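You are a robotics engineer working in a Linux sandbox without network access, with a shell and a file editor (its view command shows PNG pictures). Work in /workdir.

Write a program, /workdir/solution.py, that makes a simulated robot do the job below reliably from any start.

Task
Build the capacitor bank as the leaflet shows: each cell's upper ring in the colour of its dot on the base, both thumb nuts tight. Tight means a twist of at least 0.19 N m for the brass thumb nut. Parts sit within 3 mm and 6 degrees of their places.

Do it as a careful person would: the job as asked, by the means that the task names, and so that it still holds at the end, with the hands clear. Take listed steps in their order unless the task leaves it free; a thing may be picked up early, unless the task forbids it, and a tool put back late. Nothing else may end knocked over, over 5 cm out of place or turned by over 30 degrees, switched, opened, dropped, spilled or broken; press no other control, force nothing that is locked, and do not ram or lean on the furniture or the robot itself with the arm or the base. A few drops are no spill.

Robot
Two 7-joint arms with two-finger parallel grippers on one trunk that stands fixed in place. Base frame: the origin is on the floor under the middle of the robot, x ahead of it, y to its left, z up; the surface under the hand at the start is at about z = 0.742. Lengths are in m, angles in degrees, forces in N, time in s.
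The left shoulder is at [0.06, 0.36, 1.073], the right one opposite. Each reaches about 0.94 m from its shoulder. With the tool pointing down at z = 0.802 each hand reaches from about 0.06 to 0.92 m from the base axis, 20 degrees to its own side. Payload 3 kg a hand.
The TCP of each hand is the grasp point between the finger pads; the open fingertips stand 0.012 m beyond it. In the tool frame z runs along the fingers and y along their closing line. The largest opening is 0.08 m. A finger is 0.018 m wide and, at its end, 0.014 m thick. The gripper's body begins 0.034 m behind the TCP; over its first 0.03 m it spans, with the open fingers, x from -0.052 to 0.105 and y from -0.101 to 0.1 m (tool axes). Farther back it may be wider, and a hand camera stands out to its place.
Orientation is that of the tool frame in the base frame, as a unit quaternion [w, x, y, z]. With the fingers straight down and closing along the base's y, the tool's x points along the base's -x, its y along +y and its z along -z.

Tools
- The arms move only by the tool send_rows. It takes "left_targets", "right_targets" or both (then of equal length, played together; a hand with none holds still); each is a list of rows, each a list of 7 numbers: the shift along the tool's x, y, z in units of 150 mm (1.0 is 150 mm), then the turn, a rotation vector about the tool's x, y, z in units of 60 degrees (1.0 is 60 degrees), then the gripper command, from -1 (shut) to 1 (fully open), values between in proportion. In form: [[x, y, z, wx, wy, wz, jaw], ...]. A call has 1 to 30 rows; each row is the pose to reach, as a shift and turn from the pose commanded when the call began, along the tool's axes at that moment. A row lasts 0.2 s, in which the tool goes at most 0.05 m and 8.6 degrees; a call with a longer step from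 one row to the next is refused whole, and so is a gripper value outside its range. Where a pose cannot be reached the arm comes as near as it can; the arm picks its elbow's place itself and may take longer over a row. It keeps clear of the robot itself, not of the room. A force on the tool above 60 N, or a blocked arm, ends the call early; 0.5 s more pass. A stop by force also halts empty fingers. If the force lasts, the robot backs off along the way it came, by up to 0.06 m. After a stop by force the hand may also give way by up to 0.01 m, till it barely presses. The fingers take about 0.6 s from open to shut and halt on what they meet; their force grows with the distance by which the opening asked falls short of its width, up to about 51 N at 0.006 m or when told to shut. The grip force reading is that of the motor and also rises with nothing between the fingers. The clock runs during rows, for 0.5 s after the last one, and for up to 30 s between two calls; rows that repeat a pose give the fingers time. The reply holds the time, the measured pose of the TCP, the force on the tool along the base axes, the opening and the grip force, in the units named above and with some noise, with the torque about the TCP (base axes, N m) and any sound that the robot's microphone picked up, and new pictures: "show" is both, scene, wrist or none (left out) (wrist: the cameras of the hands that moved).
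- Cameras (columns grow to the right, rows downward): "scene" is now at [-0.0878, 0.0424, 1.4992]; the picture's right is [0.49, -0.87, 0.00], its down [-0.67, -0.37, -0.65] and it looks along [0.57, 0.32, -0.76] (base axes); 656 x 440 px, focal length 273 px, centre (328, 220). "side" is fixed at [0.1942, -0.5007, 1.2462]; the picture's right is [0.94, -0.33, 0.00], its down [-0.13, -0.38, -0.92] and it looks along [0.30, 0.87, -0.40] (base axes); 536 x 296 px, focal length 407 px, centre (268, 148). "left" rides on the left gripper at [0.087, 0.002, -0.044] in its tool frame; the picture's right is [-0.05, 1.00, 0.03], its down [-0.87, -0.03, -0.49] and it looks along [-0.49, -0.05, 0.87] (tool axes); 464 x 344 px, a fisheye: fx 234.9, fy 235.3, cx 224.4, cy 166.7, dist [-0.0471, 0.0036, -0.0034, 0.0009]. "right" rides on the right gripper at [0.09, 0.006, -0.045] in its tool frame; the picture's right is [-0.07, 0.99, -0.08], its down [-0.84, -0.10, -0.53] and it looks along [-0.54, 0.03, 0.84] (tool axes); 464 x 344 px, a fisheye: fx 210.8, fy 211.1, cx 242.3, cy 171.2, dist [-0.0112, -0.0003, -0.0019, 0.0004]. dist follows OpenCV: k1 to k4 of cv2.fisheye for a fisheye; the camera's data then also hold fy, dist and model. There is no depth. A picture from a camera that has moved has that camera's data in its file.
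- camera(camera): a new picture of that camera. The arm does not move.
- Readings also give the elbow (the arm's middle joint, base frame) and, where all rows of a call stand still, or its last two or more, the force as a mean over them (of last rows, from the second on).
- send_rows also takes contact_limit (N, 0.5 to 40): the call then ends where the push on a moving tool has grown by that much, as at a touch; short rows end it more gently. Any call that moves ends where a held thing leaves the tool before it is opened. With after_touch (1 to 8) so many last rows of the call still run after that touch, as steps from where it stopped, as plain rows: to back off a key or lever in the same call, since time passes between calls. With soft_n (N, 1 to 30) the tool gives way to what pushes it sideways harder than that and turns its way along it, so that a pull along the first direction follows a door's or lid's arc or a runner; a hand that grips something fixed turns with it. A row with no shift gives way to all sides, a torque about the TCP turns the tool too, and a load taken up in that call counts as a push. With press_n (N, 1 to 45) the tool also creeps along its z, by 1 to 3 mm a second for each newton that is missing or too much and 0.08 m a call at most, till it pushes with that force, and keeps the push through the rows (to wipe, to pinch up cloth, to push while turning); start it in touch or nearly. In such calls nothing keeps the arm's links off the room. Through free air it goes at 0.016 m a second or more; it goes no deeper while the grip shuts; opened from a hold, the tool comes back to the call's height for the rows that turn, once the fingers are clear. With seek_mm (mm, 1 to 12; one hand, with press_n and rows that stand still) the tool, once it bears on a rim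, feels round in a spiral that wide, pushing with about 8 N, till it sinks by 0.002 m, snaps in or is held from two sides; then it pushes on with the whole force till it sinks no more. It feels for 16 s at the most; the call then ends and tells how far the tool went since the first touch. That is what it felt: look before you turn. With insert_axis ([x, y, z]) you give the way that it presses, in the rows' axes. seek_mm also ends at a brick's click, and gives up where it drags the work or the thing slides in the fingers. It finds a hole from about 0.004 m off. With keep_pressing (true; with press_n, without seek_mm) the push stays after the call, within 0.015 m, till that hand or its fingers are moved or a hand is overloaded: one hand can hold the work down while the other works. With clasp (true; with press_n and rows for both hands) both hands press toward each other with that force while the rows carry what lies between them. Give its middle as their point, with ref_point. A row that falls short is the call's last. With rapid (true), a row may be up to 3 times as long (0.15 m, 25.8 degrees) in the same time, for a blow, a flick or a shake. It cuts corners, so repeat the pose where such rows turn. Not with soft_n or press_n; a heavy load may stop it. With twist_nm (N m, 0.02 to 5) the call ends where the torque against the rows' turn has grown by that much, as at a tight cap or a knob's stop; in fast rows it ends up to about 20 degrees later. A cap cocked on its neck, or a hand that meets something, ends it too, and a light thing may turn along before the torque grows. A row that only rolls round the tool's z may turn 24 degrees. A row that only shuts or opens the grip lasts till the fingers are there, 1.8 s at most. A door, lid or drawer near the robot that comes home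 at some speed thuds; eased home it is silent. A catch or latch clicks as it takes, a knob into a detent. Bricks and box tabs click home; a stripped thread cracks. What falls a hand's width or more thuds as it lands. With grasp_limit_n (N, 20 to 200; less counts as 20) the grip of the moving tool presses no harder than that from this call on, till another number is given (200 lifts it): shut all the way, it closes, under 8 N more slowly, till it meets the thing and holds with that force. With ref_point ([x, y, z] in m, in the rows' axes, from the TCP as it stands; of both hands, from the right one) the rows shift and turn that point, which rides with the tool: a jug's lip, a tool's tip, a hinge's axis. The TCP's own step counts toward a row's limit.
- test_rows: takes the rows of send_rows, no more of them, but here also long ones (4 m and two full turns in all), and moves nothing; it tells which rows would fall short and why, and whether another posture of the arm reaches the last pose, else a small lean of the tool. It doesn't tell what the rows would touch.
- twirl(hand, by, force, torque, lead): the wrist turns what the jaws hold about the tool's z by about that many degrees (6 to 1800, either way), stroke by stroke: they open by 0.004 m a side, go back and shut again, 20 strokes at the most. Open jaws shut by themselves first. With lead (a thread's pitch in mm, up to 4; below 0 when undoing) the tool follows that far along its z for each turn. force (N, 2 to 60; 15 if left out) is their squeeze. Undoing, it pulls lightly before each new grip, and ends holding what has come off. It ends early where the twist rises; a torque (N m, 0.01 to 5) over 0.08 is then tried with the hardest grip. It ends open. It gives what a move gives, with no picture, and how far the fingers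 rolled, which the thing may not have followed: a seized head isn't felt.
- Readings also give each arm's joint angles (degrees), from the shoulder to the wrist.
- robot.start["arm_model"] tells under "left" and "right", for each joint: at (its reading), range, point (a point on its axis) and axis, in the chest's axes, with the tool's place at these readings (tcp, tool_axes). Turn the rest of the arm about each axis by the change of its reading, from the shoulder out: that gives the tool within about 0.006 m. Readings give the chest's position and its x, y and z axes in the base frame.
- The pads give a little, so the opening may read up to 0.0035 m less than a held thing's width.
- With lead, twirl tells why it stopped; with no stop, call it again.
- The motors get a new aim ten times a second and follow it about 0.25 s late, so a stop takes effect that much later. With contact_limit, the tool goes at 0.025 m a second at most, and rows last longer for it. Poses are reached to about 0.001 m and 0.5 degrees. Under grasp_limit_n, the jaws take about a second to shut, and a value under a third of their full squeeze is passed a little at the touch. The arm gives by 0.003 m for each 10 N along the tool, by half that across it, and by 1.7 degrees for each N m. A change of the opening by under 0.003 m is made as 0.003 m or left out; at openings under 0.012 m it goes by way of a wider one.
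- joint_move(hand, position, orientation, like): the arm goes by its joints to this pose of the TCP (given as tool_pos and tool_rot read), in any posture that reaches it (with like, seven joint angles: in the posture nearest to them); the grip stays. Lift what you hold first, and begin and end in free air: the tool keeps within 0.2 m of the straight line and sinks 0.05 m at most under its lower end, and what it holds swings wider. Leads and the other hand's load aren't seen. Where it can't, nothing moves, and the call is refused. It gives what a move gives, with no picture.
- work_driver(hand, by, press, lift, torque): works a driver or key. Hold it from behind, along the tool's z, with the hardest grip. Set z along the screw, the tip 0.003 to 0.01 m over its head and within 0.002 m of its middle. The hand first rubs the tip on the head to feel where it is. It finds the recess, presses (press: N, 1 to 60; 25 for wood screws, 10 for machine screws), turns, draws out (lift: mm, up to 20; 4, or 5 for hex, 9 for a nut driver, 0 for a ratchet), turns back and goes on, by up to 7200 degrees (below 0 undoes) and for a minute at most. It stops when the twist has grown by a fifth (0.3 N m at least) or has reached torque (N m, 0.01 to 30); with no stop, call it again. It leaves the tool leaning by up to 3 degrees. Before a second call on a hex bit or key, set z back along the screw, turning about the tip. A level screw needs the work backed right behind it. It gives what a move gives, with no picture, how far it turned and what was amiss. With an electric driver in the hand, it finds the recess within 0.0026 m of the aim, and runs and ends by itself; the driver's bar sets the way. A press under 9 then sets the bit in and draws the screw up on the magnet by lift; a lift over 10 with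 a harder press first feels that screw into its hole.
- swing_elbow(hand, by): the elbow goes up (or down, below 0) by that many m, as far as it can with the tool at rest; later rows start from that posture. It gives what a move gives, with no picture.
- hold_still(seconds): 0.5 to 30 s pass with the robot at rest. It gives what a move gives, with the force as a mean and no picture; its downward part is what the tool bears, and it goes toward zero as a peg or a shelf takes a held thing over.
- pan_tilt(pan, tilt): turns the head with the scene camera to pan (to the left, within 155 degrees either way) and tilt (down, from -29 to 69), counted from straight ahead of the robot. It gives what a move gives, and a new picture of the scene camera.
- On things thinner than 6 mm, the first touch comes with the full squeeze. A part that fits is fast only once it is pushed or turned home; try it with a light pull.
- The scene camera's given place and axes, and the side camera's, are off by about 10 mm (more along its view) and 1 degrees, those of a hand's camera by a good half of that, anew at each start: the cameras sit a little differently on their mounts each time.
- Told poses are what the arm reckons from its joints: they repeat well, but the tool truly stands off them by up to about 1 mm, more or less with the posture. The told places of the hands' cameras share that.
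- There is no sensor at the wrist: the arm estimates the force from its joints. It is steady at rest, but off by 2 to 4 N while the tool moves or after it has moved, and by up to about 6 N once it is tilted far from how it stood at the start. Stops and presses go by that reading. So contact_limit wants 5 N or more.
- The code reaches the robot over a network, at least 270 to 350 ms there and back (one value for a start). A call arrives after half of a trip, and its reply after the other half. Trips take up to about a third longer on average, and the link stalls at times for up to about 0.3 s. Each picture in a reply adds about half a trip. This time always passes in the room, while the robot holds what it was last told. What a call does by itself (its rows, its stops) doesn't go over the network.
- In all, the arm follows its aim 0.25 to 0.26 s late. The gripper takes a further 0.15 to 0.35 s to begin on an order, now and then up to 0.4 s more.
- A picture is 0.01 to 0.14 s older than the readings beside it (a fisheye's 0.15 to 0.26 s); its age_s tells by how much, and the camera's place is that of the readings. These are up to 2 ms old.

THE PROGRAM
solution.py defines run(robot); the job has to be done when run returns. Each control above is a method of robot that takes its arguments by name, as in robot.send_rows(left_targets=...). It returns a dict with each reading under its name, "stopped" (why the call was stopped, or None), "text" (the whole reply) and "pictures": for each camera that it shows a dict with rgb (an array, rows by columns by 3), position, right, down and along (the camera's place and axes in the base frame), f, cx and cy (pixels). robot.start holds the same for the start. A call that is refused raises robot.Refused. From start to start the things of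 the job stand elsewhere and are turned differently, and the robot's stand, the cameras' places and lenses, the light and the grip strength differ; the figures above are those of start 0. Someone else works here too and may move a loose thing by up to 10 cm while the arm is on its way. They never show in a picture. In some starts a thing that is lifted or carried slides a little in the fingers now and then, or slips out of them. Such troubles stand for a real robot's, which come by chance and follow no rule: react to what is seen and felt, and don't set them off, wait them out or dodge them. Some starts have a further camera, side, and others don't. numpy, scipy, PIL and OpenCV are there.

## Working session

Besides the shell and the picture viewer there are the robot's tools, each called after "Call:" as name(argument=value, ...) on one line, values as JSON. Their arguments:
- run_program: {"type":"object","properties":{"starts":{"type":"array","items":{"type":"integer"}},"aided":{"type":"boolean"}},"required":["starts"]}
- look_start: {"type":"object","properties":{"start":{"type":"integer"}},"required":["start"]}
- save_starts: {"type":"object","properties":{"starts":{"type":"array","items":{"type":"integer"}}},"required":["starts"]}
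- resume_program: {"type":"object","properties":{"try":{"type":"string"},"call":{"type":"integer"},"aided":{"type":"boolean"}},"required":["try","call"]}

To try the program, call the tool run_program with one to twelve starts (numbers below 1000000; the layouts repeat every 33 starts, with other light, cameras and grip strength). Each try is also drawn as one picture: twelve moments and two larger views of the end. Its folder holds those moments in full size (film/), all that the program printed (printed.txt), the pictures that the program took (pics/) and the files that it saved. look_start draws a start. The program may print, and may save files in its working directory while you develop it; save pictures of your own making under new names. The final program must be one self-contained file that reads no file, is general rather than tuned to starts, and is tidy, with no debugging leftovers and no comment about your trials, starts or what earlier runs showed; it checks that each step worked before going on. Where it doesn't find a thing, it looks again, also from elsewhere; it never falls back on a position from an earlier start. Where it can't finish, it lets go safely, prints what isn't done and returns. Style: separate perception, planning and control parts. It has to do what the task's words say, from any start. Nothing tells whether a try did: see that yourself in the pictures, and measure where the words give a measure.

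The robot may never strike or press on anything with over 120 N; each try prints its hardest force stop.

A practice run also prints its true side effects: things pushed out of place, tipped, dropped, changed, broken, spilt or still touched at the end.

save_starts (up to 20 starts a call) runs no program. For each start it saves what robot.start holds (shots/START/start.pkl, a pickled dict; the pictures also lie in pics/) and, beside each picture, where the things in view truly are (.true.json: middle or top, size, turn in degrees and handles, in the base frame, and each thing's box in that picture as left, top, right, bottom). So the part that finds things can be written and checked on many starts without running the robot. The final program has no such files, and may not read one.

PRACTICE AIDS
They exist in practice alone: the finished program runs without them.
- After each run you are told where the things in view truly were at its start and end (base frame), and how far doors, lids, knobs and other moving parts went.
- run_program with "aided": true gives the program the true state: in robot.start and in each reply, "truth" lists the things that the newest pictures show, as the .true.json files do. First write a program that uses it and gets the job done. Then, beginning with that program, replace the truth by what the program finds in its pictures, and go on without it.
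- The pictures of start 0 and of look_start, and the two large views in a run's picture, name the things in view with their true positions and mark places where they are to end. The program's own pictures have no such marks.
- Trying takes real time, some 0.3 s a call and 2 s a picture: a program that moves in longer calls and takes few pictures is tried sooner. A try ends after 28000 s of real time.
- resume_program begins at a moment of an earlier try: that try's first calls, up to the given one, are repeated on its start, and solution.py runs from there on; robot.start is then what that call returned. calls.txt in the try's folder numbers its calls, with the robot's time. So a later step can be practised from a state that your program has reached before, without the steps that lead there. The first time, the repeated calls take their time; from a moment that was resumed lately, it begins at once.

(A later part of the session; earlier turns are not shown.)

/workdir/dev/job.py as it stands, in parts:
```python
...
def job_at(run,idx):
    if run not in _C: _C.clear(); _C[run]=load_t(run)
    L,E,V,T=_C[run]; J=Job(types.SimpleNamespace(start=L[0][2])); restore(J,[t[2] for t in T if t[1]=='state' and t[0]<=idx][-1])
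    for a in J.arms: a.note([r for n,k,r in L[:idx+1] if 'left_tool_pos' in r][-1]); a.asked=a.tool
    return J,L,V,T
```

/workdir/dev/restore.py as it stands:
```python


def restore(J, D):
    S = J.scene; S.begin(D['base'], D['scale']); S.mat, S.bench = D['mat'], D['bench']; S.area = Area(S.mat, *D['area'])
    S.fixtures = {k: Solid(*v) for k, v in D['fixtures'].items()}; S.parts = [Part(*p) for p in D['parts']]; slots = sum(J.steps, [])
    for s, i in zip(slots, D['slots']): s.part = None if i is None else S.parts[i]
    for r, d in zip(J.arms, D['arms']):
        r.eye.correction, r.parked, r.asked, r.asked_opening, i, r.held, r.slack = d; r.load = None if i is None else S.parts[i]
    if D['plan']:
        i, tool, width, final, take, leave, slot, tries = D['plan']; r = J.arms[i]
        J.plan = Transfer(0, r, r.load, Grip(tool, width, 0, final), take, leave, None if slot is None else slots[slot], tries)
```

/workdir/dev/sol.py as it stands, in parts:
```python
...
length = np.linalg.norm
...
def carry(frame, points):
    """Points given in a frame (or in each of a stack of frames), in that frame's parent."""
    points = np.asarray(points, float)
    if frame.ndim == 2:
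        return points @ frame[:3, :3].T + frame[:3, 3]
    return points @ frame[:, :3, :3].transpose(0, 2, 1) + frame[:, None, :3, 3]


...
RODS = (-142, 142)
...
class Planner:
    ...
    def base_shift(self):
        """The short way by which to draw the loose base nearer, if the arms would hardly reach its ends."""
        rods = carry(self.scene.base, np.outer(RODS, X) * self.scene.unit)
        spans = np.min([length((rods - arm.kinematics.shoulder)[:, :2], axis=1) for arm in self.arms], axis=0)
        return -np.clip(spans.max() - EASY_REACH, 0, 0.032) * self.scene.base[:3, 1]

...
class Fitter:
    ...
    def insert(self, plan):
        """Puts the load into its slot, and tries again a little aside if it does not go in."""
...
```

```bash
cd /workdir; cat src/j_job.py
```

```text
# ======================================================================================
# The job: handling parts
# ======================================================================================

PUSH = {"link": 6, "frame": 10, "bar": 10, "cell": 10, "red post": 7, "black post": 7, "nut": 6}
ASIDE = np.array([(0, 0), (0, 0), (1.3, 0), (-1.3, 0), (0, 1.2), (0, -1.2), (2.6, 0), (-2.6, 0)]) * MM


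class Fitter:
    """Takes parts, builds them in and sets them down, and checks each of these moves."""

    def __init__(self, mover):
        self.mover, self.planner, self.scene = mover, mover.planner, mover.scene

    def close_in(self, plan, views):
        """Finds the part that is to be taken, and moves the planned grip along with it."""
        part, seen = plan.part, self.scene.see_resting(plan.part, views)
        if seen is None:
            raise Trouble(f"the {part.kind} is not where it was")
        tool, part.frame = seen @ inverse(part.frame) @ plan.take, seen
        if not is_near(tool, plan.take, 8 * MM):
            raise Trouble(f"the {part.kind} has moved a little")
        plan.take = tool

    def take(self, plan):
        arm, part, near = plan.arm, plan.part, 0.03 * way_out(plan.take)
        self.mover.go_over(arm, shifted(plan.take, near))
        gap = finger_gaps(self.scene.solids(part), plan.take[None], plan.grip.width)[0]
        arm.set_fingers(plan.grip.width + max(gap, GAPS[-1]))
        from_afar = arm.look()
        self.close_in(plan, [from_afar])
        self.mover.descend(arm, shifted(plan.take, near))
        self.close_in(plan, [from_afar, arm.look()])
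        arm.feel(shifted(plan.take, 0.9 * near), plan.take, stride=5 * MM, limit=8)
        if not arm.is_at(plan.take, 3 * MM):
            raise Trouble(f"the fingers did not get round the {part.kind}")
        arm.set_fingers(0)
        trace("note", "grip", arm.opening * 1e3, plan.grip.width * 1e3, gap * 1e3)
        if not -5 * MM < arm.opening - plan.grip.width < 10 * MM:
            arm.set_fingers(plan.grip.width + max(gap, GAPS[-1]))
            raise Trouble(f"the fingers did not close on the {part.kind}")
        square = shifted(inverse(plan.grip.tool), (inverse(arm.tool) @ plan.take)[:3, 3] * [1, 0, 1])
        axes = square[:3, 2], (inverse(plan.take) @ part.frame)[:3, 2]
        arm.load, arm.slack = part, angle_between(*axes)
        arm.held = pose(rotation=turn(unit(np.cross(*axes)), 0.7 * arm.slack)) @ square
        self.mover.ascend(arm)
        self.check_load(arm)

    def check_load(self, arm):
        """Looks how the part lies in the fingers. Returns that view."""
        view = arm.look()
        held = None if arm.dropped() else self.scene.see_held(arm.load, arm.held, arm.slack, view)
        if held is None:
            raise Trouble(f"the {arm.load.kind} has slipped")
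        arm.held, arm.load.frame = held, arm.tool @ held
        return view

    def sight(self, plan, overhead=True):
        """Looks at the load and the bank. Returns by how much the arm misjudges its pose."""
        view, hidden = self.check_load(plan.arm), overhead and plan.slot.kind == "bar"
        if not (hidden or self.scene.see_bank([view])) and self.scene.should_show_bank(view):
            raise Trouble("the bank is not where it was")
        return view.drift

    def aim(self, plan, drift):
        """The tool pose that puts the load into its slot."""
        tool = inverse(drift) @ plan.slot.aim(self.scene) @ plan.spin @ inverse(plan.arm.held)
        if not (plan.holds_as_planned() or self.planner.allows(plan, tool)):
            raise Trouble(f"the {plan.part.kind} has slid too far in the fingers")
        return tool

    def bring_over_slot(self, plan):
        """Brings the load to just over its slot."""
        arm, slot, scene = plan.arm, plan.slot, self.scene
        plan.spin = inverse(slot.pose(scene)) @ plan.leave @ inverse(plan.grip.tool)
        self.mover.go_over(arm, shifted(plan.leave, -0.1 * scene.base[:3, 1] * (slot.kind == "bar")))  # a bar would hide the bank
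        drift = self.sight(plan, overhead=False)
        if slot.kind == "bar":
            self.mover.go_over(arm, plan.leave)
        self.mover.descend(arm, shifted(self.aim(plan, drift), (slot.ledges[0] * scene.unit + (14 if slot.kind == "cell" else 6) * MM) * Z))

    def sink(self, plan, tool, goal):
        """Lowers the load toward a height over its slot, till it touches. Returns the height at which it is seen."""
        arm, slot, height = plan.arm, plan.slot, (plan.arm.asked - tool)[2, 3]
        heights = min(goal + 0.02, height), min(goal, height)
        arm.feel(*[shifted(arm.asked, (to - height) * Z) for to in heights], stride=[5 * MM, 1.5 * MM], limit=PUSH[slot.kind])
        across, above, askew = slot.miss(self.scene, self.sight(plan) @ arm.load.frame)
        trace("note", "sink", (arm.tool - tool)[:3, 3] * 1e3, bool(arm.stopped), "miss", np.array([across * 1e3, above * 1e3, askew]))
        return above if across < 6 * MM else np.inf

    def lower(self, plan, tool):
        """Lowers the load into its slot, feeling for the way in where it catches. Tells whether it got home."""
        arm, ledges = plan.arm, np.array(plan.slot.ledges) * self.scene.unit
        arm.feel(shifted(tool, (arm.asked - tool)[2, 3] * Z), shifted(tool, (ledges[0] + 2.5 * MM) * Z))
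        if plan.slot.kind in BEAMS:  # caught at one end, a beam would swivel in the fingers rather than stop the arm
            return self.sink(plan, tool, ledges[0] - 9 * MM) < ledges[0] - 3 * MM and -2.5 * MM < self.sink(plan, tool, -4 * MM) < 5 * MM
        above = self.sink(plan, tool, -MM)
        for _ in ledges:
            if 0.55 * ledges[-1] < above < ledges[0] + 3 * MM:
                self.scene.move_base(shifted(self.scene.base, arm.seek()))  # once the load is in, the loose base goes along
                above = self.sink(plan, tool, -MM)
        return above < ledges[-1] - 0.8 * MM

    def insert(self, plan):
        """Puts the load into its slot, and tries again a little aside if it does not go in."""
        arm, slot = plan.arm, plan.slot
        line_of_sight = turn(Z, heading(plan.leave[:3, :3] @ arm.eye.mount[:3, 3]))[:, :2]
        for aside in ASIDE if slot.kind in BEAMS else ASIDE[:4]:
            tool = shifted(self.aim(plan, self.sight(plan)), line_of_sight @ aside)
            if self.lower(plan, tool):
                return
            arm.feel(shifted(arm.asked, max((tool - arm.asked)[2, 3] + slot.ledges[0] * self.scene.unit + 6 * MM, 4 * MM) * Z), limit=20)
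        raise Trouble(f"the {slot.name} does not go in")

    def draw_base(self, plan, way):
        """Draws the base along by the part that sits in it and is still held."""
        start = plan.arm.tool
        plan.arm.feel(shifted(plan.arm.asked, way), stride=3 * MM, limit=20)
        self.scene.move_base(shifted(self.scene.base, (plan.arm.tool - start)[:3, 3]))
        self.sight(plan)

    def let_go(self, plan):
        arm = plan.arm
        gap = finger_gaps(self.scene.solids(plan.part), arm.tool[None], plan.grip.width)[0]
        arm.set_fingers(max(plan.grip.width, arm.opening) + np.clip(gap, GAPS[-1], GAPS[1]))
        plan.part.frame, arm.load = arm.tool @ arm.held, None

    def build_in(self, plan):
        self.bring_over_slot(plan)
        self.insert(plan)
        if (plan.slot.kind, plan.slot.x) == ("link", 0) and length(self.planner.base_shift()) > 0.02:
            self.draw_base(plan, self.planner.base_shift())
        self.let_go(plan)
        self.mover.ascend(plan.arm)

    def set_down(self, plan):
        arm, part = plan.arm, plan.part
        self.mover.go_over(arm, plan.leave)
        tool = plan.leave @ inverse(plan.grip.tool) @ inverse(arm.held)
        self.mover.descend(arm, shifted(tool, 0.025 * Z))
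        arm.feel(shifted(tool, 5 * MM * Z), shifted(tool, -3 * MM * Z), stride=[5 * MM, 1.5 * MM], limit=6)
        if arm.dropped() or (arm.tool - tool)[2, 3] > (8 + 4 * plan.tries) * MM:
            raise Trouble(f"the {part.kind} did not get down to its spot")
        self.let_go(plan)
        part.frame = settled(part.kind, self.scene.shapes[part.kind], part.frame, self.scene.bench)
        self.mover.ascend(arm)


# ======================================================================================
# The job: tightening the nuts
# ======================================================================================

TIGHT = 0.19
TWIST_DOUBT = 0.25  # N m by which a few of the arm's readings may be off


class Tightener:
    """Turns the thumb nuts stroke by stroke, as fingers do."""

    def __init__(self, mover):
        self.mover, self.scene = mover, mover.scene

    def reach(self, slot, stroke):
        """Brings the open fingers round the nut on its rod."""
        scene, arm = self.scene, stroke.arm
        self.mover.go_over(arm, scene.base @ stroke.middle)
        arm.set_fingers(stroke.width + GAPS[2])
        for height in (0.025, 0):
            view = arm.look()
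            scene.see_bank([view])
            if scene.see_nut(slot.part, slot.seat(scene), view) is None:
                raise Trouble(f"the {slot.name} is not where it was")
            self.mover.descend(arm, shifted(scene.base @ stroke.middle, height * Z))

    @staticmethod
    def roll(stroke, angles, opening=None):
        """Returns the twist that the arm reads at the end."""
        if not stroke.arm.roll(angles, opening):
            raise Trouble(f"the hand was stopped at the nut: {stroke.arm.stopped}")
        return stroke.arm.twist

    def roll_back(self, stroke, opening):
        """Opens, rolls back to the start of the stroke and sets the fingers."""
        back = heading((inverse(self.scene.base @ stroke.middle) @ stroke.arm.asked)[:3, 0]) + stroke.sweep / 2
        angles = np.r_[np.linspace(0, -back, 2 + int(abs(back) / 21)), -back]
        self.roll(stroke, [*angles, -back], [stroke.width + GAPS[2]] * len(angles) + [opening])
        if abs(stroke.arm.opening - max(opening, stroke.width)) > 4 * MM:
            raise Trouble("the fingers did not close on the nut")

    def run_down(self, slot, stroke):
        """Spins the nut with a light grip to just short of the bar."""
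        nut = slot.part
        while (nut.frame - slot.seat(self.scene))[2, 3] > 1.3 * MM:
            self.roll_back(stroke, stroke.width - 4 * MM)
            self.roll(stroke, np.linspace(0, stroke.sweep, 7)[1:])
            nut.frame = shifted(nut.frame, -stroke.sweep / 360 * THREAD_PITCH * MM * Z)

    def idle_twist(self, stroke):
        """What the arm reads while it rolls with open fingers."""
        self.roll_back(stroke, stroke.width + GAPS[2])
        return np.mean([self.roll(stroke, [stroke.sweep / 10]) for _ in range(10)])

    def nip_up(self, stroke):
        """Turns on with the whole grip, in steps that shrink as the twist grows. Tells whether the nut got tight.

        That takes a few high readings, many lower ones (the fingers slip), or that the nut drags the whole bank round.
        """
        scene, arm, idle = self.scene, stroke.arm, self.idle_twist(stroke)
        before, twists, step, left = scene.base, [0.0] * 40, 3, 0
        for _ in range(160):
            if left < step:
                self.roll_back(stroke, 0)
                left = stroke.sweep
            twists, left = twists[1:] + [self.roll(stroke, [step]) - idle], left - step
            if step < 20:
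                scene.see_bank([arm.look()])
            trace("note", "nip", float(step), f"{twists[-1]:.2f} {idle:.2f}", -heading((inverse(before) @ scene.base)[:3, 0]))
            dragged = heading((inverse(scene.base) @ before)[:3, 0])
            if np.mean(twists[-3:]) > TIGHT + TWIST_DOUBT or np.mean(twists) > TIGHT or dragged > 3:
                return True
            step = min(1.5 * step, np.interp(np.mean(twists[-3:]), [0.07, 0.18, 0.33], [20, 7, 3]))
        return False

    def turn(self, slot, stroke, fully):
        """Runs a nut down, and nips it up if fully. Tells whether it is tight."""
        try:
            self.reach(slot, stroke)
            self.run_down(slot, stroke)
            return fully and self.nip_up(stroke)
        finally:
            stroke.arm.set_fingers(stroke.width + GAPS[2])
            self.mover.ascend(stroke.arm)


# ======================================================================================
# The job: the leaflet's steps
# ======================================================================================

class Job:
    def __init__(self, robot):
        head = robot.start["pictures"]["scene"]
        looked_at = head["position"] + head["along"] * (ROUGH_BASE_TOP - head["position"][2]) / head["along"][2]
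        self.arms, self.steps = [Arm(robot, "left"), Arm(robot, "right")], leaflet_steps()
        self.scene = Scene(pose(looked_at, turn(Z, -90)), 1.0)
        self.planner = Planner(self.scene, self.arms)
        self.mover = Mover(self.planner)
        self.lookout, self.fitter, self.tightener = Lookout(self.mover), Fitter(self.mover), Tightener(self.mover)
        self.plan = None  # the transfer that was last begun
        self.tight = set()

    def do(self):
        self.lookout.survey()
        for step in self.steps:
            self.complete(step)
        one, other = self.steps[-1]
        self.tighten(other, fully=False)  # one tight nut alone would lever the bar up
        for slot in (one, other):
            if self.tighten(slot, fully=True):
                self.tight.add(slot)

    def complete(self, step):
        """Fills the slots of a step, whatever troubles come up on the way, as long as there is a plan."""
        self.planner.failures, at_a_loss = [], 0
        for _ in range(12 + 3 * len(step)):
            slots = [slot for slot in step if slot.part is None]
            if not slots:
                return
            self.lookout.search(slots)
            trace("state", self)
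            try:
                self.advance(slots)
            except Trouble as trouble:
                at_a_loss = 0 if self.plan else at_a_loss + 1
                if at_a_loss == 3:
                    raise
                print(f"trouble: {trouble}")
                self.recover(slots)
        raise Trouble("there were too many troubles")

    def next_transfer(self, slots):
        """Before the first cell goes in, parts are taken out from where the cells would wall them in."""
        if len(slots) == COUNTS["cell"]:
            for part in self.scene.parts:
                plan = not part.built_in and part.kind != "cell" and self.planner.clearing(part)
                if plan:
                    return plan
        return self.planner.choose(slots)

    def advance(self, slots):
        """Brings one part into one of the slots, or nearer to it."""
        if self.plan and self.plan.arm.load:
            self.plan = self.planner.onward(self.plan, slots if self.plan.tries < 2 else [])
        else:
            self.plan = None
            self.plan = self.next_transfer(slots)
            print(f"{self.plan.arm.side} hand: {self.plan.part.kind} to {self.plan.slot.name if self.plan.slot else 'a free spot'}")
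            trace("plan", self.plan)
            self.fitter.take(self.plan)
            if not self.plan.holds_as_planned():
                self.plan = self.planner.onward(self.plan, slots if self.plan.slot else [])
        trace("plan", self.plan)
        if self.plan.slot:
            self.fitter.build_in(self.plan)
            self.lookout.inspect(self.plan.slot, self.plan.part)
        else:
            self.fitter.set_down(self.plan)
            if self.plan.tries:
                self.lookout.review(self.scene.base[:3, 3])

    def recover(self, slots):
        """Gets the hand clear, looks anew at where the trouble was, and accepts parts that have come to sit right."""
        plan, scene = self.plan, self.scene
        scene.hints = [Part(slot.kind, slot.pose(scene)) for slot in slots]
        try:
            if plan:
                self.planner.failures.append(plan.leave if plan.arm.load else plan.take)
                plan.tries, point = plan.tries + 1, plan.arm.tool[:3, 3]
                self.mover.ascend(plan.arm)
                if plan.arm.load and not plan.arm.dropped():
                    return  # looking round has to wait till the hand is empty
                if plan.arm.load:
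                    scene.parts.remove(plan.part)
                    plan.arm.load = None
                self.lookout.review(point)
            else:
                for part in scene.loose(slots[0].kind):
                    self.lookout.review(part.frame[:3, 3])
            for slot in slots:
                for part in scene.loose(slot.kind):
                    if slot.part is None and slot.fits(scene, part, 2):
                        self.lookout.inspect(slot, part)
        except Trouble as trouble:
            print(f"trouble: {trouble}")

    def tighten(self, slot, fully):
        """Turns a nut down, and tight if fully. Tells whether it is tight."""
        self.planner.failures = []
        for _ in range(4):
            stroke = self.planner.stroke(slot)
            trace("state", self)
            print(f"{stroke.arm.side} hand: turning the {slot.name}")
            try:
                return self.tightener.turn(slot, stroke, fully)
            except Trouble as trouble:
                print(f"trouble: {trouble}")
                self.planner.failures.append(self.scene.base @ stroke.middle)
                self.lookout.review(self.scene.base[:3, 3])
        return False

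    def wind_down(self):
        """Sets down what is still held, takes both hands clear, and tells what is not done."""
        for _ in range(4):
            try:
                if self.plan and self.plan.arm.load and not self.plan.arm.dropped():
                    self.planner.failures.append(self.plan.leave)
                    self.mover.ascend(self.plan.arm)
                    self.advance([])
                for arm in self.arms:
                    self.mover.park(arm)
            except Trouble as trouble:
                print(f"trouble: {trouble}")
        undone = [slot.name for step in self.steps for slot in step if slot.part is None]
        undone += [f"tightening the {slot.name}" for slot in self.steps[-1] if slot not in self.tight]
        print(f"not done: {', '.join(undone)}" if undone else "the bank is built")


def run(robot):
    job = Job(robot)
    try:
        job.do()
    except Trouble as trouble:
        print(f"giving up: {trouble}")
    finally:
        job.wind_down()
```

```bash
cd /workdir; cat src/g_plan.py
```

```text
# ======================================================================================
# Planning: grips, transfers, outlooks and routes
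# ======================================================================================

GAPS = np.array([14, 10, 7, 4]) * MM  # how much wider than a part the fingers may open
EASY_REACH = 0.76


@dataclass
class Grip:
    """A way to hold a part: the tool's pose in the part's frame. Only a final grip can build the part in."""
    tool: np.ndarray
    width: float
    cost: float
    final: bool = True


def grips_for(kind, shape, eye):
    mm, (long, wide, thick) = shape.unit, np.array(SIZES[kind]) * shape.unit

    def from_above(lowest, pitch, x=0.0, yaw=0):
        height = lowest + FINGERTIP * np.cos(np.radians(pitch)) + 9 * MM * abs(np.sin(np.radians(pitch)))
        return pose([x, 0, height], tool_rotation(yaw, pitch))

    if kind == "cell":
        grips = [Grip(pose(along * mm * Z, tool_rotation(0, pitch)) @ pose(-short * MM * Z), wide, 0.004 * abs(along) + 0.2 * short)
                 for pitch in range(-175, 180, 10) for along in (-26, -16, 0, 16, 26) for short in (2, 7)]
        grips += [Grip(pose(along * mm * Z, tool_rotation(yaw, pitch)) @ pose(-9 * MM * Z), wide, 8, False)  # the very tips reach farthest
                  for pitch in (-100, -90, -80, 80, 90, 100) for along in (-20, 0, 20) for yaw in (-3.5, 3.5)]
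        grips += [Grip(pose(rotation=turn(Y, pitch)) @ pose(20 * mm * Z, TOOL_DOWN), wide, 0.3) for pitch in (0, 180)]
        grips += [Grip(pose(rotation=turn(X, side)) @ pose((9 * mm + FINGERTIP) * Z, TOOL_DOWN), CELL_BODY * mm + MM, 3, False) for side in (90, -90)]
    elif kind == "nut":
        grips = [Grip(from_above(-1.5 * mm, pitch), wide, abs(pitch) / 90, pitch == 0) for pitch in range(-50, 51, 10)]
    elif kind not in PLATES:
        grips = [Grip(from_above(-4 * mm, pitch), 9.8 * mm, abs(pitch) / 90) for pitch in range(-64, 65, 8)]
    elif kind == "link":
        grips = [Grip(from_above(0.3 * MM - thick / 2, pitch), wide, abs(pitch) / 15) for pitch in range(-30, 31, 10)]
        grips += [Grip(from_above(0.3 * MM - thick / 2, pitch, yaw=90), long, 1.5, False) for pitch in range(-30, 46, 15)]
    else:
        grips = [Grip(from_above(1.5 * MM - thick / 2, pitch, x * MM), wide, abs(pitch) / 15 + abs(x) / 40)
                 for pitch in range(-30, 31, 10) for x in range(-42, 43, 7)]
    if kind == "frame":  # with a finger in each of the middle holes
        grips += [Grip(from_above(1.5 * MM - thick / 2, pitch, yaw=90), 10 * mm, 1 + abs(pitch) / 15) for pitch in (-10, 0, 10)]
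    clear = clearance(shape.solids, np.array([grip.tool for grip in grips]), PALM) > 5 * MM
    if kind == "bar":  # one of its holes has to show, or a slide along it would go unseen
        hole = np.array([[SEATS[5] + x, 0, 4] for x in (-7, 10)]) * mm
        clear &= [eye.shows(carry(inverse(grip.tool), hole), wide).all() for grip in grips]
    return list(itertools.compress(grips, clear))


@dataclass
class Stations:
    """For each grip, the best way for one arm to hold a part that is at some pose."""
    grips: list
    costs: np.ndarray
    tools: np.ndarray


@dataclass
class Transfer:
    """One arm takes a part and sets it down: into its slot or, with no slot, on the bench to be taken anew."""
    cost: float
    arm: "Arm"
    part: Part
    grip: Grip
    take: np.ndarray
    leave: np.ndarray
    slot: Slot = None
    tries: int = 0  # troubles since the part was taken
    spin: np.ndarray = None  # which way round the part goes into its slot

    def __lt__(self, other):
        return self.cost < other.cost

    def holds_as_planned(self):
        return is_near(inverse(self.arm.held), self.grip.tool, 4 * MM)


@dataclass
class Stroke:
    """How an arm turns a nut: it rolls by so many degrees about a middle pose, which is given in the base's frame."""
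    arm: "Arm"
    sweep: float
    middle: np.ndarray
    width: float


def finger_gaps(solids, tools, width):
    """How much wider than a part the fingers can open at each tool pose, with some room left round them."""
    gaps = np.zeros(len(tools))
    for gap in GAPS:
        if not gaps.all():
            gaps[gaps == 0] = gap * (clearance(solids, shifted(tools[gaps == 0], 3 * MM * Z), finger_balls(width + gap, gap / 4)) > 0)
    return gaps


def way_out(tool):
    """The steepest direction in which open fingers slide off a part."""
    return unit(Z - tool[2, 1] * tool[:3, 1])


def squeeze_cost(room, least, plenty):
    return np.where(room < least, np.inf, (1 - ramp(room, least, plenty)) ** 2)


def least_cost(stations):
    return min(of_arm.costs.min() for of_arm in stations.values())


def slots_for(part, parts, slots):
    """The slots that a part may have: a cell leaves those alone that standing cells fit as they stand."""
    slots = [slot for slot in slots if slot.kind == part.kind]

    def spare(tilt):
        standing = [other for other in parts if other is not part and abs(angle_between(other.frame[:3, 2], Z) - tilt) < 30]
        return sum(slot.tilt == tilt for slot in slots) > len(standing)

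    return [slot for slot in slots if part.kind != "cell" or spare(slot.tilt)] or slots


class Planner:
    """Chooses how the arms reach things, by trying out many poses of the tool."""

    def __init__(self, scene, arms):
        self.scene, self.arms = scene, arms
        self.failures = []  # tool poses that did not work
        self.foreseen = []  # solids that are not there yet
        self.random = np.random.default_rng(0)

    def obstacles(self, without=None):
        columns = [Solid(pose(arm.kinematics.shoulder - 0.2 * Z), (0.1, 0.1, 0.3), True) for arm in self.arms]
        return self.scene.solids(without) + columns + self.foreseen

    @lru_cache(maxsize=None)
    def grips(self, arm, kind):
        return grips_for(kind, self.scene.shapes[kind], arm.eye)

    def posture_costs(self, arm, tools, solids, least_room, seed=None):
        """How awkward each tool pose is for the arm (infinite: out of reach), and the joints for it."""
        joints, reached = arm.kinematics.solve(tools, seed)
        costs = (2 * squeeze_cost(arm.kinematics.spare(joints), -1, 18) + 0.3 * joints[:, 2] ** 2
                 + 3 * squeeze_cost(ball_clearance(solids, *arm.kinematics.link_balls(joints)), least_room, AMPLE))
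        return np.where(reached, costs, np.inf), joints

    def descent_costs(self, arm, tools, solids):
        """How awkward it is for the arm to come straight down to each tool pose without changing its posture."""
        costs, joints = self.posture_costs(arm, tools, solids, 5 * MM)
        good = np.isfinite(costs)
        if good.any():
            more, raised = self.posture_costs(arm, shifted(tools[good], 0.11 * Z), solids, 5 * MM, joints[good])
            costs[good] += 0.3 * more + 6 * squeeze_cost(-abs(raised - joints[good])[:, ::2].max(1), -0.7, -0.25)
        return costs

    def pose_costs(self, arm, tools, width, gap, solids):
        """How awkward it is to come down to each tool pose, for a part of this width and the gap wished for."""
        tests = [lambda t: np.where(angle_between(t[:, :3, 2], -Z) < 66, (angle_between(t[:, :3, 2], -Z) / 50) ** 2, np.inf),
                 lambda t: np.where(arm.kinematics.shortfall(t) < 0, 0, np.inf),
                 lambda t: np.where(clearance(solids, shifted(t, 1.5 * MM * Z), finger_balls(width + GAPS[-1])) > 0.2 * MM, 0, np.inf),
                 lambda t: 3 * squeeze_cost(clearance(solids, t, PALM), 1.5 * MM, 14 * MM),
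                 lambda t: 4 * squeeze_cost(finger_gaps(solids, t, width), MM, gap),
                 lambda t: self.descent_costs(arm, t, solids)]
        costs = np.zeros(len(tools))
        for test in tests:
            if np.isfinite(costs).any():
                costs[np.isfinite(costs)] += test(tools[np.isfinite(costs)])
        return costs + self.failure_costs(tools)

    def failure_costs(self, tools):
        """Keeps plans away from the tool poses that did not work."""
        marks = PALM[::200, :3]
        return sum(4 * ramp(length(carry(tools, marks) - carry(failed, marks), axis=-1).max(1), 0.08, 0.01) for failed in self.failures)

    def allows(self, plan, tool):
        """Whether the arm of a transfer can let go at another pose than planned."""
        return np.isfinite(self.pose_costs(plan.arm, tool[None], plan.grip.width, GAPS[2], self.obstacles(plan.part))[0])

    def stations(self, arm, grips, part, frame, taking):
        """Tries every grip in every way in which it fits the part at this pose, and a little askew for taking it."""
        solids, spins = self.obstacles(part), pose(rotation=turn(Z, np.arange(0, 360, 180 if part.kind in PLATES else 10)))
        tools = frame @ spins @ np.array([grip.tool for grip in grips])[:, None]
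        axis, skews = Z, np.zeros(1)
        if taking and part.kind == "cell" and abs(frame[2, 2]) < 0.5:
            skews = np.array([0, -14, 14, -27, 27])
        elif taking and part.kind in PLATES:
            axis, skews = frame[:3, 0], np.array([0, -4, 4, -9, 9])
        tools = np.concatenate([pose(tools[..., :3, 3], turn(axis, skew) @ tools[..., :3, :3]) for skew in skews], axis=1)
        costs = np.repeat(8 * (skews != 0) + 3 * abs(skews) / max(skews.max(), 1), len(spins)) + np.zeros((len(grips), 1))
        widths = np.array([grip.width for grip in grips])
        for width in np.unique(widths):
            chosen, gap = widths == width, GAPS[0 if taking else 2]
            costs[chosen] += self.pose_costs(arm, tools[chosen].reshape(-1, 4, 4), width, gap, solids).reshape(-1, costs.shape[1])
        if not taking:  # the dots show best from in front of the base
            costs += 0.2 * (1 + tools[..., :3, 0] @ self.scene.base[:3, 1])
        best = np.arange(len(grips)), costs.argmin(1)
        return Stations(grips, costs[best], tools[best])

    def both_arms(self, part, frame, taking):
        return {arm: self.stations(arm, self.grips(arm, part.kind), part, frame, taking) for arm in self.arms}

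    @staticmethod
    def cheapest(part, takes, leaves, slot):
        """The best transfer, given the arms' stations at its two ends."""
        options = []
        for arm, take in takes.items():
            costs = take.costs + leaves[arm].costs + [grip.cost if grip.final or not slot else np.inf for grip in take.grips]
            k = int(np.argmin(costs))
            options.append(Transfer(costs[k] + 0.4 * arm.parked, arm, part, take.grips[k], take.tools[k], leaves[arm].tools[k], slot))
        return min(options)

    def into_slots(self, part, takes, goals):
        return min(self.cheapest(part, takes, leaves, slot) for slot, leaves in goals.items())

    def transfer(self, wishes):
        """The best way of one of the parts into one of its slots, by way of a free spot on the bench if need be."""
        leaves, options = {}, []
        for part, slots in wishes.items():
            leaves.update({slot: self.both_arms(part, slot.pose(self.scene), False) for slot in slots if slot not in leaves})
            takes, goals = self.both_arms(part, part.frame, True), {slot: leaves[slot] for slot in slots}
            options.append((least_cost(takes), part, takes, goals))
        best = min(self.into_slots(*option[1:]) for option in options)
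        for least, part, takes, goals in sorted(options, key=first):
            for tried, spot in enumerate(self.free_spots(part) if best.cost > least + 7 else []):
                onward = self.into_slots(part, self.both_arms(part, spot, True), goals).cost + 2
                if onward + least < best.cost:
                    relay = self.cheapest(part, takes, self.both_arms(part, spot, False), None)
                    best = min(best, replace(relay, cost=relay.cost + onward))
                if best.cost < least + 7 + 0.5 * tried:
                    break
        return best

    def choose(self, slots):
        """The next transfer toward these slots.

        What lies loose on the bank goes first; then come lying cells, while there is room to tip them in.
        """
        scene, parts = self.scene, [part for kind in dict.fromkeys(slot.kind for slot in slots) for part in self.scene.loose(kind)]

        def rank(part):
            return not scene.is_on_bank(part), abs(part.frame[2, 2]) > 0.5

        for _, group in itertools.groupby(sorted(parts, key=rank), rank):
            plan = self.transfer({part: slots_for(part, parts, slots) for part in group})
            if np.isfinite(plan.cost):
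                return plan
        raise Trouble(f"no {slots[0].kind} can be brought into its place")

    def clearing(self, part):
        """A transfer to a free spot for a part that the finished bank would wall in, or None."""
        scene, takes, ways = self.scene, self.both_arms(part, part.frame, True), []
        self.foreseen = [Solid(scene.base, np.array([SEATS[5] + 17.5, 17.5, 82]) * scene.unit)]
        later = least_cost(self.both_arms(part, part.frame, True))
        if later > least_cost(takes) + 3:
            ways = [self.cheapest(part, takes, self.both_arms(part, spot, False), None) for spot in self.free_spots(part)]
        self.foreseen = []
        return min((way for way in ways if way.cost < later), default=None)

    def base_shift(self):
        """The short way by which to draw the loose base nearer, if the arms would hardly reach its ends."""
        rods = carry(self.scene.base, np.outer(RODS, X) * self.scene.unit)
        spans = np.min([length((rods - arm.kinematics.shoulder)[:, :2], axis=1) for arm in self.arms], axis=0)
        return -np.clip(spans.max() - EASY_REACH, 0, 0.032) * self.scene.base[:3, 1]

    def onward(self, plan, slots):
        """A new way for a part as it now lies in the fingers: into one of the slots, else to a free spot, else back."""
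        arm, part, grips = plan.arm, plan.part, [replace(plan.grip, tool=inverse(plan.arm.held))]

        def way_to(frame, slot):
            takes = {arm: Stations(grips, np.zeros(1), plan.take[None])}
            return self.cheapest(part, takes, {arm: self.stations(arm, grips, part, frame, False)}, slot)

        def choices():
            yield [way_to(slot.pose(self.scene), slot) for slot in slots if slot.kind == part.kind], np.inf
            if not plan.slot:
                yield [way_to(plan.leave @ inverse(plan.grip.tool), None)], 4
            for fall in (0, 4 * MM, 9 * MM):  # the fingertips may stand out under the part
                yield [way_to(shifted(spot, fall * Z), None) for spot in self.free_spots(part)], np.inf

        for ways, most in choices():
            if ways and min(ways).cost < most:
                return replace(min(ways), tries=plan.tries)
        return replace(plan, grip=grips[0], leave=plan.take, slot=None)

    def free_spots(self, part):
        """Poses in which a part could rest for a while: on the mat, the roomiest and handiest first, or in the tray."""
        scene, (tilt, height) = self.scene, STANCES[part.kind][0]
        points = Area(scene.mat, (-0.3, 0.36), (-0.18 if part.kind in BEAMS else -0.15, 0.15)).grid(0.01, [height * scene.unit]).reshape(-1, 3)
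        yaws = {"cell": [90, 270, 60, 300, 120, 240, 0, 180], "link": [0, 45, 90, 135]}.get(part.kind, [0])
        frames = pose(points[:, None], scene.mat[:3, :3] @ turn(Z, yaws) @ turn(X, tilt)).reshape(-1, 4, 4)
        others = [solid for solid in self.obstacles(part) if solid is not scene.fixtures["bench"]]
        spans = np.array([length(frames[:, :2, 3] - arm.kinematics.shoulder[:2], axis=1) for arm in self.arms])
        costs = (3 * squeeze_cost(clearance(others, frames, scene.shapes[part.kind].balls[::4]), 8 * MM, AMPLE)
                 + 10 * ((spans - 0.55) ** 2).sum(0) + 0.05 * np.tile(np.arange(len(yaws)), len(points)))
        for _ in range(12):
            if np.isfinite(costs.min()):
                spot = frames[np.argmin(costs)]
                yield spot
                costs += 3 * (length(frames[:, :3, 3] - spot[:3, 3], axis=1) < 0.07) * (abs(frames - spot)[:, :3, :3].max((1, 2)) < 0.1)
        for place in scene.tray_places() if part.kind == "cell" else []:
            if all(length((other.frame - place)[:2, 3]) > 0.058 for other in scene.parts if other is not part):
                yield place

    def outlooks(self, arm, points, heights):
        """Free poses from which the camera sees all the points: their costs, the tool's poses and the joints."""
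        count, middle, solids, draw = 4000, points.mean(0), self.obstacles(), self.random.uniform
        tools = pose(middle + draw([-0.22, -0.22, heights[0]], [0.22, 0.22, heights[1]], (count, 3)),
                     tool_rotation(heading(middle - arm.kinematics.shoulder) + draw(-110, 110, count), draw(-35, 35, count), draw(-25, 25, count)))
        tools = tools[arm.eye.shows(carry(inverse(tools), points), MAX_OPENING).all(1)]
        tools = tools[angle_between((tools @ arm.eye.mount)[:, None, :3, 3] - points, Z).max(1) < 57][:900]
        tools = tools[clearance(solids, tools, np.vstack([PALM, finger_balls(MAX_OPENING)])) > 0.025]
        if not len(tools):
            return np.zeros(0), tools, np.zeros((0, 7))
        costs, joints = self.posture_costs(arm, tools, solids, 0.025)
        return costs[costs < 1.5], tools[costs < 1.5], joints[costs < 1.5]

    def views_of(self, arm, point, reach, height, count):
        """Up to so many stops (tool pose, joints) from which the camera sees a point from different sides."""
        points = point + np.array([X, Y, Z, -X, -Y, -Z, 0 * Z]) * [reach, reach, 0.04]
        costs, tools, joints = self.outlooks(arm, points, (height - 0.02, height + 0.02))
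        sides, stops, now = (tools @ arm.eye.mount)[:, :3, 3] - point, [], arm.joints
        costs = costs + (angle_between(sides, Z) / 35) ** 2
        for _ in range(min(count, len(tools))):
            k = np.argmin(costs + 0.4 * abs(joints - now).max(1))
            stops.append((tools[k], joints[k]))
            costs, now = costs + 4 * ramp(angle_between(sides, sides[k]), 42, 0), joints[k]
        return stops

    def calibration_stops(self, arm, count):
        sized = resized(self.scene.base, self.scene.scale)
        dots = np.vstack([carry(sized, DOTS[::5] * MM) + 0.018 * side for side in (X, Y, -X, -Y)] + [carry(sized, DOTS * MM)])
        _, tools, joints = self.outlooks(arm, dots, (0.14, 0.28))
        chosen = most_telling(arm.eye, tools, sized, count) if len(tools) else []
        return [(tools[k], joints[k]) for k in sorted(chosen, key=lambda k: joints[k, 6])]

    def standoff(self, arm, tool, body, without, seed=None):
        """A stop over a tool pose, where the hand and its load are above the work and well clear of everything."""
        lowest = (carry(tool, body[:, :3])[:, 2] - body[:, 3]).min()
        level = self.scene.base[2, 3] + ROD_HEIGHT * self.scene.unit + 0.03
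        offsets = lattice(*[[0, -0.03, 0.03, -0.06, 0.06]] * 2, [0, 0.04, 0.08]).reshape(-1, 3)
        tools, solids = shifted(tool, offsets + max(level - lowest, 0) * Z), self.obstacles(without)
        costs, joints = self.posture_costs(arm, tools, solids, 0, arm.kinematics.solve(tool[None], seed)[0])
        costs += 15 * length(offsets, axis=1) + 20 * (1 - ramp(clearance(solids, tools, body), 0, 0.025))
        if not np.isfinite(costs.min()):
            raise Trouble("there is no room for the arm")
        return tools[np.argmin(costs)], joints[np.argmin(costs)]

    def route(self, arm, stop, body, without):
        """Stops (tool pose, joints) between which the joints can swing straight, ending at the given one."""
        kinematics, solids = arm.kinematics, self.obstacles(without)

        def room(start, end):
            path = np.linspace(start, end, 3 + int(np.degrees(abs(end - start).max()) / 4))
            return np.minimum(clearance(solids, kinematics.forward(path)[0], body), ball_clearance(solids, *kinematics.link_balls(path)))

        direct = room(arm.joints, stop[1])
        needed = min(0.018, direct[0] - 2 * MM, direct[-1] - 2 * MM)
        if direct.min() >= needed:
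            return [stop]
        seeds = arm.joints + self.random.uniform(0, 1, (100, 1)) * (stop[1] - arm.joints)
        offsets = self.random.uniform([-1, -1, 0], [1, 1, 1], (100, 3)) * np.linspace(0.04, 0.25, 100)[:, None]
        tools = shifted(kinematics.forward(seeds)[0], offsets)
        joints, reached = kinematics.solve(tools, seeds)
        early, late = [], []
        for via in zip(tools[reached], joints[reached]):
            there, onward = (room(end, via[1]).min() >= needed for end in (arm.joints, stop[1]))
            if there and onward:
                return [via, stop]
            early, late = early + [via] * int(there), late + [via] * int(onward)
        for one, other in itertools.product(early[:15], late[:15]):
            if room(one[1], other[1]).min() >= needed:
                return [one, other, stop]
        raise Trouble("there is no clear way for the arm")

    def stroke(self, slot):
        """The best way to turn the nut of a slot, with the fingers clear of the post and the elbow clear of the room."""
        solids, seat, options = self.obstacles(slot.part), slot.seat(self.scene), []
        for arm, sweep in itertools.product(self.arms, (120, 90, 60)):
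            grip = min(self.grips(arm, "nut"), key=lambda grip: grip.cost)
            tools = np.array([seat @ pose(rotation=turn(Z, np.arange(0, 360, 10) + yaw)) @ grip.tool
                              for yaw in np.linspace(sweep / 2, -sweep / 2, 7)])
            costs, joints = self.posture_costs(arm, tools[3], solids, 3 * MM)
            costs += 240 / sweep + 0.4 * arm.parked + self.failure_costs(tools[3])
            for row in tools:
                costs += 0.3 * self.posture_costs(arm, row, solids, 8 * MM, joints)[0]
                costs += squeeze_cost(clearance(solids, row, np.vstack([PALM, finger_balls(grip.width + GAPS[2])])), 0, 4 * MM)
            options.append((costs.min(), Stroke(arm, sweep, inverse(self.scene.base) @ tools[3, np.argmin(costs)], grip.width)))
        cost, stroke = min(options, key=first)
        if not np.isfinite(cost):
            raise Trouble(f"there is no room to turn the {slot.name}")
        return stroke

    def parking(self, arm):
        """A stop high in front of the arm's own shoulder, out of the other arm's way."""
        ahead = heading(self.scene.mat[:3, 1]) - 5 if arm.side == "left" else -25
        tool = pose(arm.kinematics.shoulder + turn(Z, ahead) @ [0.32, 0, 0.3], tool_rotation(ahead + 80 * (arm.side == "left")))
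        return tool, arm.kinematics.solve(tool[None])[0][0]
```

```bash
cd /workdir; grep -vE '~' runs/022_start61/out.txt | head -60; cat dev/job.py
```

```text
left hand: link to lower link 2
   [83] t=119 cost 2.7 at [ 685.63 -188.67  759.35] tilt 20/20 grip [ 0.    0.   11.57]
   [91] grip 19.2 20.3 14.0
   [100] sink [0.5 0.9 4.1] True miss [1.3 4.2 0.4]
   [101] send_rows STOP stopped in row 3 (left hand): it sank and bears again, or is held from two sides
   [101] KEY the left tool went since the first touch: [0.0002, -0.0011, -0.0039]
   [103] sink [ 0.6 -0.3  0. ] False miss [0.7 0.2 0.8]
   [113] lower link 2 [ 0.4 -0.   0. ] [ 0.1  0.4 -0. ]
left hand: link to lower link 1
   [113] t=202 cost 1.8 at [ 638.44 -184.57  759.67] tilt 10/10 grip [ 0.    0.   10.59]
   [120] grip 19.6 20.3 14.0
   [129] sink [ 0.2 -0.8  0.8] False miss [0.7 0.5 0.2]
   [137] lower link 1 [0.4 0.  0.2] [0.1 0.4 0. ]
trouble: no link can be brought into its place
trouble: no link can be brought into its place
giving up: no link can be brought into its place
not done: lower link 3, cell frame, cell 1, cell 2, cell 3, cell 4, cell 5, cell 6, upper link 1, upper link 2, red post, black post, clamp bar, left thumb nut, right thumb nut, tightening the left thumb nut, tightening the right thumb nut
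cpu 61.9
"""job_at(run, idx): a Job with the state last saved at or before that call, and the arms as they stood at idx"""
from show import *
import types
exec(open('/workdir/dev/restore.py').read())
_C={}
def job_at(run,idx):
    if run not in _C: _C.clear(); _C[run]=load_t(run)
    L,E,V,T=_C[run]; J=Job(types.SimpleNamespace(start=L[0][2])); restore(J,[t[2] for t in T if t[1]=='state' and t[0]<=idx][-1])
    for a in J.arms: a.note([r for n,k,r in L[:idx+1] if 'left_tool_pos' in r][-1]); a.asked=a.tool
    return J,L,V,T
```

```bash
cd /workdir/dev; export OMP_NUM_THREADS=1 OPENBLAS_NUM_THREADS=1; cat > /tmp/t.py <<'E'
import sys; sys.path.insert(0,'/workdir/dev')
from job import *
J,L,V,T=job_at('022_start61',113)
s=J.scene
print(s.base, s.scale, J.planner.base_shift())
rods = carry(s.base, np.outer(RODS, X) * s.unit)
print([length((rods - arm.kinematics.shoulder)[:, :2], axis=1) for arm in J.arms], [a.kinematics.shoulder for a in J.arms])
J,L,V,T=job_at('022_start61',83)
print(J.scene.base, J.planner.base_shift())
E
python3 /tmp/t.py; cd ..; python3 dev/calls.py 022_start61 98 113; cat dev/why.py
```

```text
[[-0.0767  0.9971  0.      0.8137]
 [-0.9971 -0.0767  0.      0.0632]
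 [ 0.      0.      1.      0.7583]
 [ 0.      0.      0.      1.    ]] 1.0291112955866553 [-0.0319  0.0025 -0.    ]
[array([0.7798, 0.8646]), array([0.9532, 0.7927])] [array([0.0599, 0.3602, 1.073 ]), array([ 0.0599, -0.3598,  1.073 ])]
[[-0.0766  0.9971  0.      0.8157]
 [-0.9971 -0.0766  0.      0.0629]
 [ 0.      0.      1.      0.7583]
 [ 0.      0.      0.      1.    ]] [-0.0319  0.0024 -0.    ]
98 send_ l [3, 10] t176 p[815.6 63.2 779.6] yaw-94 z[-1.8 -19.8] F[-0.5 -1.2 -0.9] w19.2 
99 send_ l [8, 6] t178 p[816.3 63.2 777.6] yaw-94 z[-1.8 -19.7] F[-1.3 -0.1 -0.3] w19.2 stopped in row 7 (left hand): the force on the too
101 send_ l [3, 8, 4, 3] t185 p[816.3 62.2 773.5] yaw-94 z[-2.3 -19.2] F[-2.7 3.1 2.3] w19.2 stopped in row 3 (left hand): it sank and bears ag
102 send_ l [3, 6] t186 p[816.3 62.2 773.5] yaw-94 z[-2.2 -19.3] F[-1.2 2.2 3.2] w19.2 
104 send_ l [12, 20] t189 p[813.1 62.6 773.3] yaw-94 z[-2. -19.5] F[3.7 1.7 0.7] w19.2 stopped in row 4 (left hand): the force on the too
106 send_ l [3] t191 p[813.4 62.9 773.1] yaw-94 z[-2.2 -19.5] F[0.1 1.1 3.1] w30.4 
107 send_ l [11] t194 p[813.9 62.9 902.9] yaw-94 z[-2.3 -19.6] F[-0.6 -0.9 -0.3] w30.4 
108 joint l [] t196 p[808.4 7.9 918.2] yaw-113 z[13.4 0.3] F[0.9 0.5 -0.2] w30.4 
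109 send_ l [4] t199 p[808.3 8.3 918.2] yaw-113 z[13.4 0.1] F[-1. 1.8 0.3] w80.1 
111 joint l [] t201 p[735.5 -79.3 923.] yaw-120 z[26.6 21.] F[-1.2 2.7 1.] w80.1 
112 send_ l [1] t202 p[735.3 -80.4 923.1] yaw-120 z[26.5 21.] F[-0.4 3.1 1.5] w80.1 
import sys; sys.path.insert(0,'/workdir/dev')
from tplan2 import *
np.set_printoptions(suppress=True,precision=1,linewidth=200)
def fill(J,n):
    for step in J.steps[:n]:
        for s in step:
            if s.part is None: p=J.scene.loose(s.kind)[0]; p.frame=s.pose(J.scene); p.built_in=True; s.part=p
def why(J,part,frame=None):
    P=J.planner; frame=part.frame if frame is None else frame
    for arm in J.arms:
      for w in sorted({g.width for g in P.grips(arm,part.kind)}):
        gs=[g for g in P.grips(arm,part.kind) if g.width==w]; spins=pose(rotation=turn(Z,np.arange(0,360,180 if part.kind in PLATES else 10)))
        t=(frame@spins@np.array([g.tool for g in gs])[:,None]).reshape(-1,4,4); so=P.obstacles(part)
        t=t[angle_between(t[:,:3,2],-Z)<66]; print(arm.side,len(t),end=' ')
        for name,f in (('reach',lambda t:-arm.kinematics.shortfall(t)),('fing',lambda t:clearance(so,shifted(t,1.5*MM*Z),finger_balls(w+GAPS[-1]))-.2*MM),('palm',lambda t:clearance(so,t,PALM)-1.5*MM),('gap',lambda t:finger_gaps(so,t,w)),('ik',lambda t:arm.kinematics.solve(t)[1]*MM),('links',lambda t:ball_clearance(so,*arm.kinematics.link_balls(arm.kinematics.solve(t)[0]))-3*MM),('up',lambda t:np.isfinite(P.posture_costs(arm,shifted(t,.1*Z),so,3*MM)[0])*MM)):
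            if len(t): c=f(t); t=t[c>0]; print(name,len(t),'(%.1f)'%(c.max()*1e3),end=' ')
        print()
def where(J):
    S=J.scene; print('base',S.base[:3,3]*1e3,round(heading(S.base[:3,0])),round(S.scale,3),'on mat',carry(inverse(S.mat),S.base[:3,3])*1e3)
    for p in S.parts:
        if not p.built_in: print(' ',p.kind,carry(inverse(S.base),p.frame[:3,3])*1e3,'tilt %.0f'%angle_between(p.frame[:3,2],Z))
```

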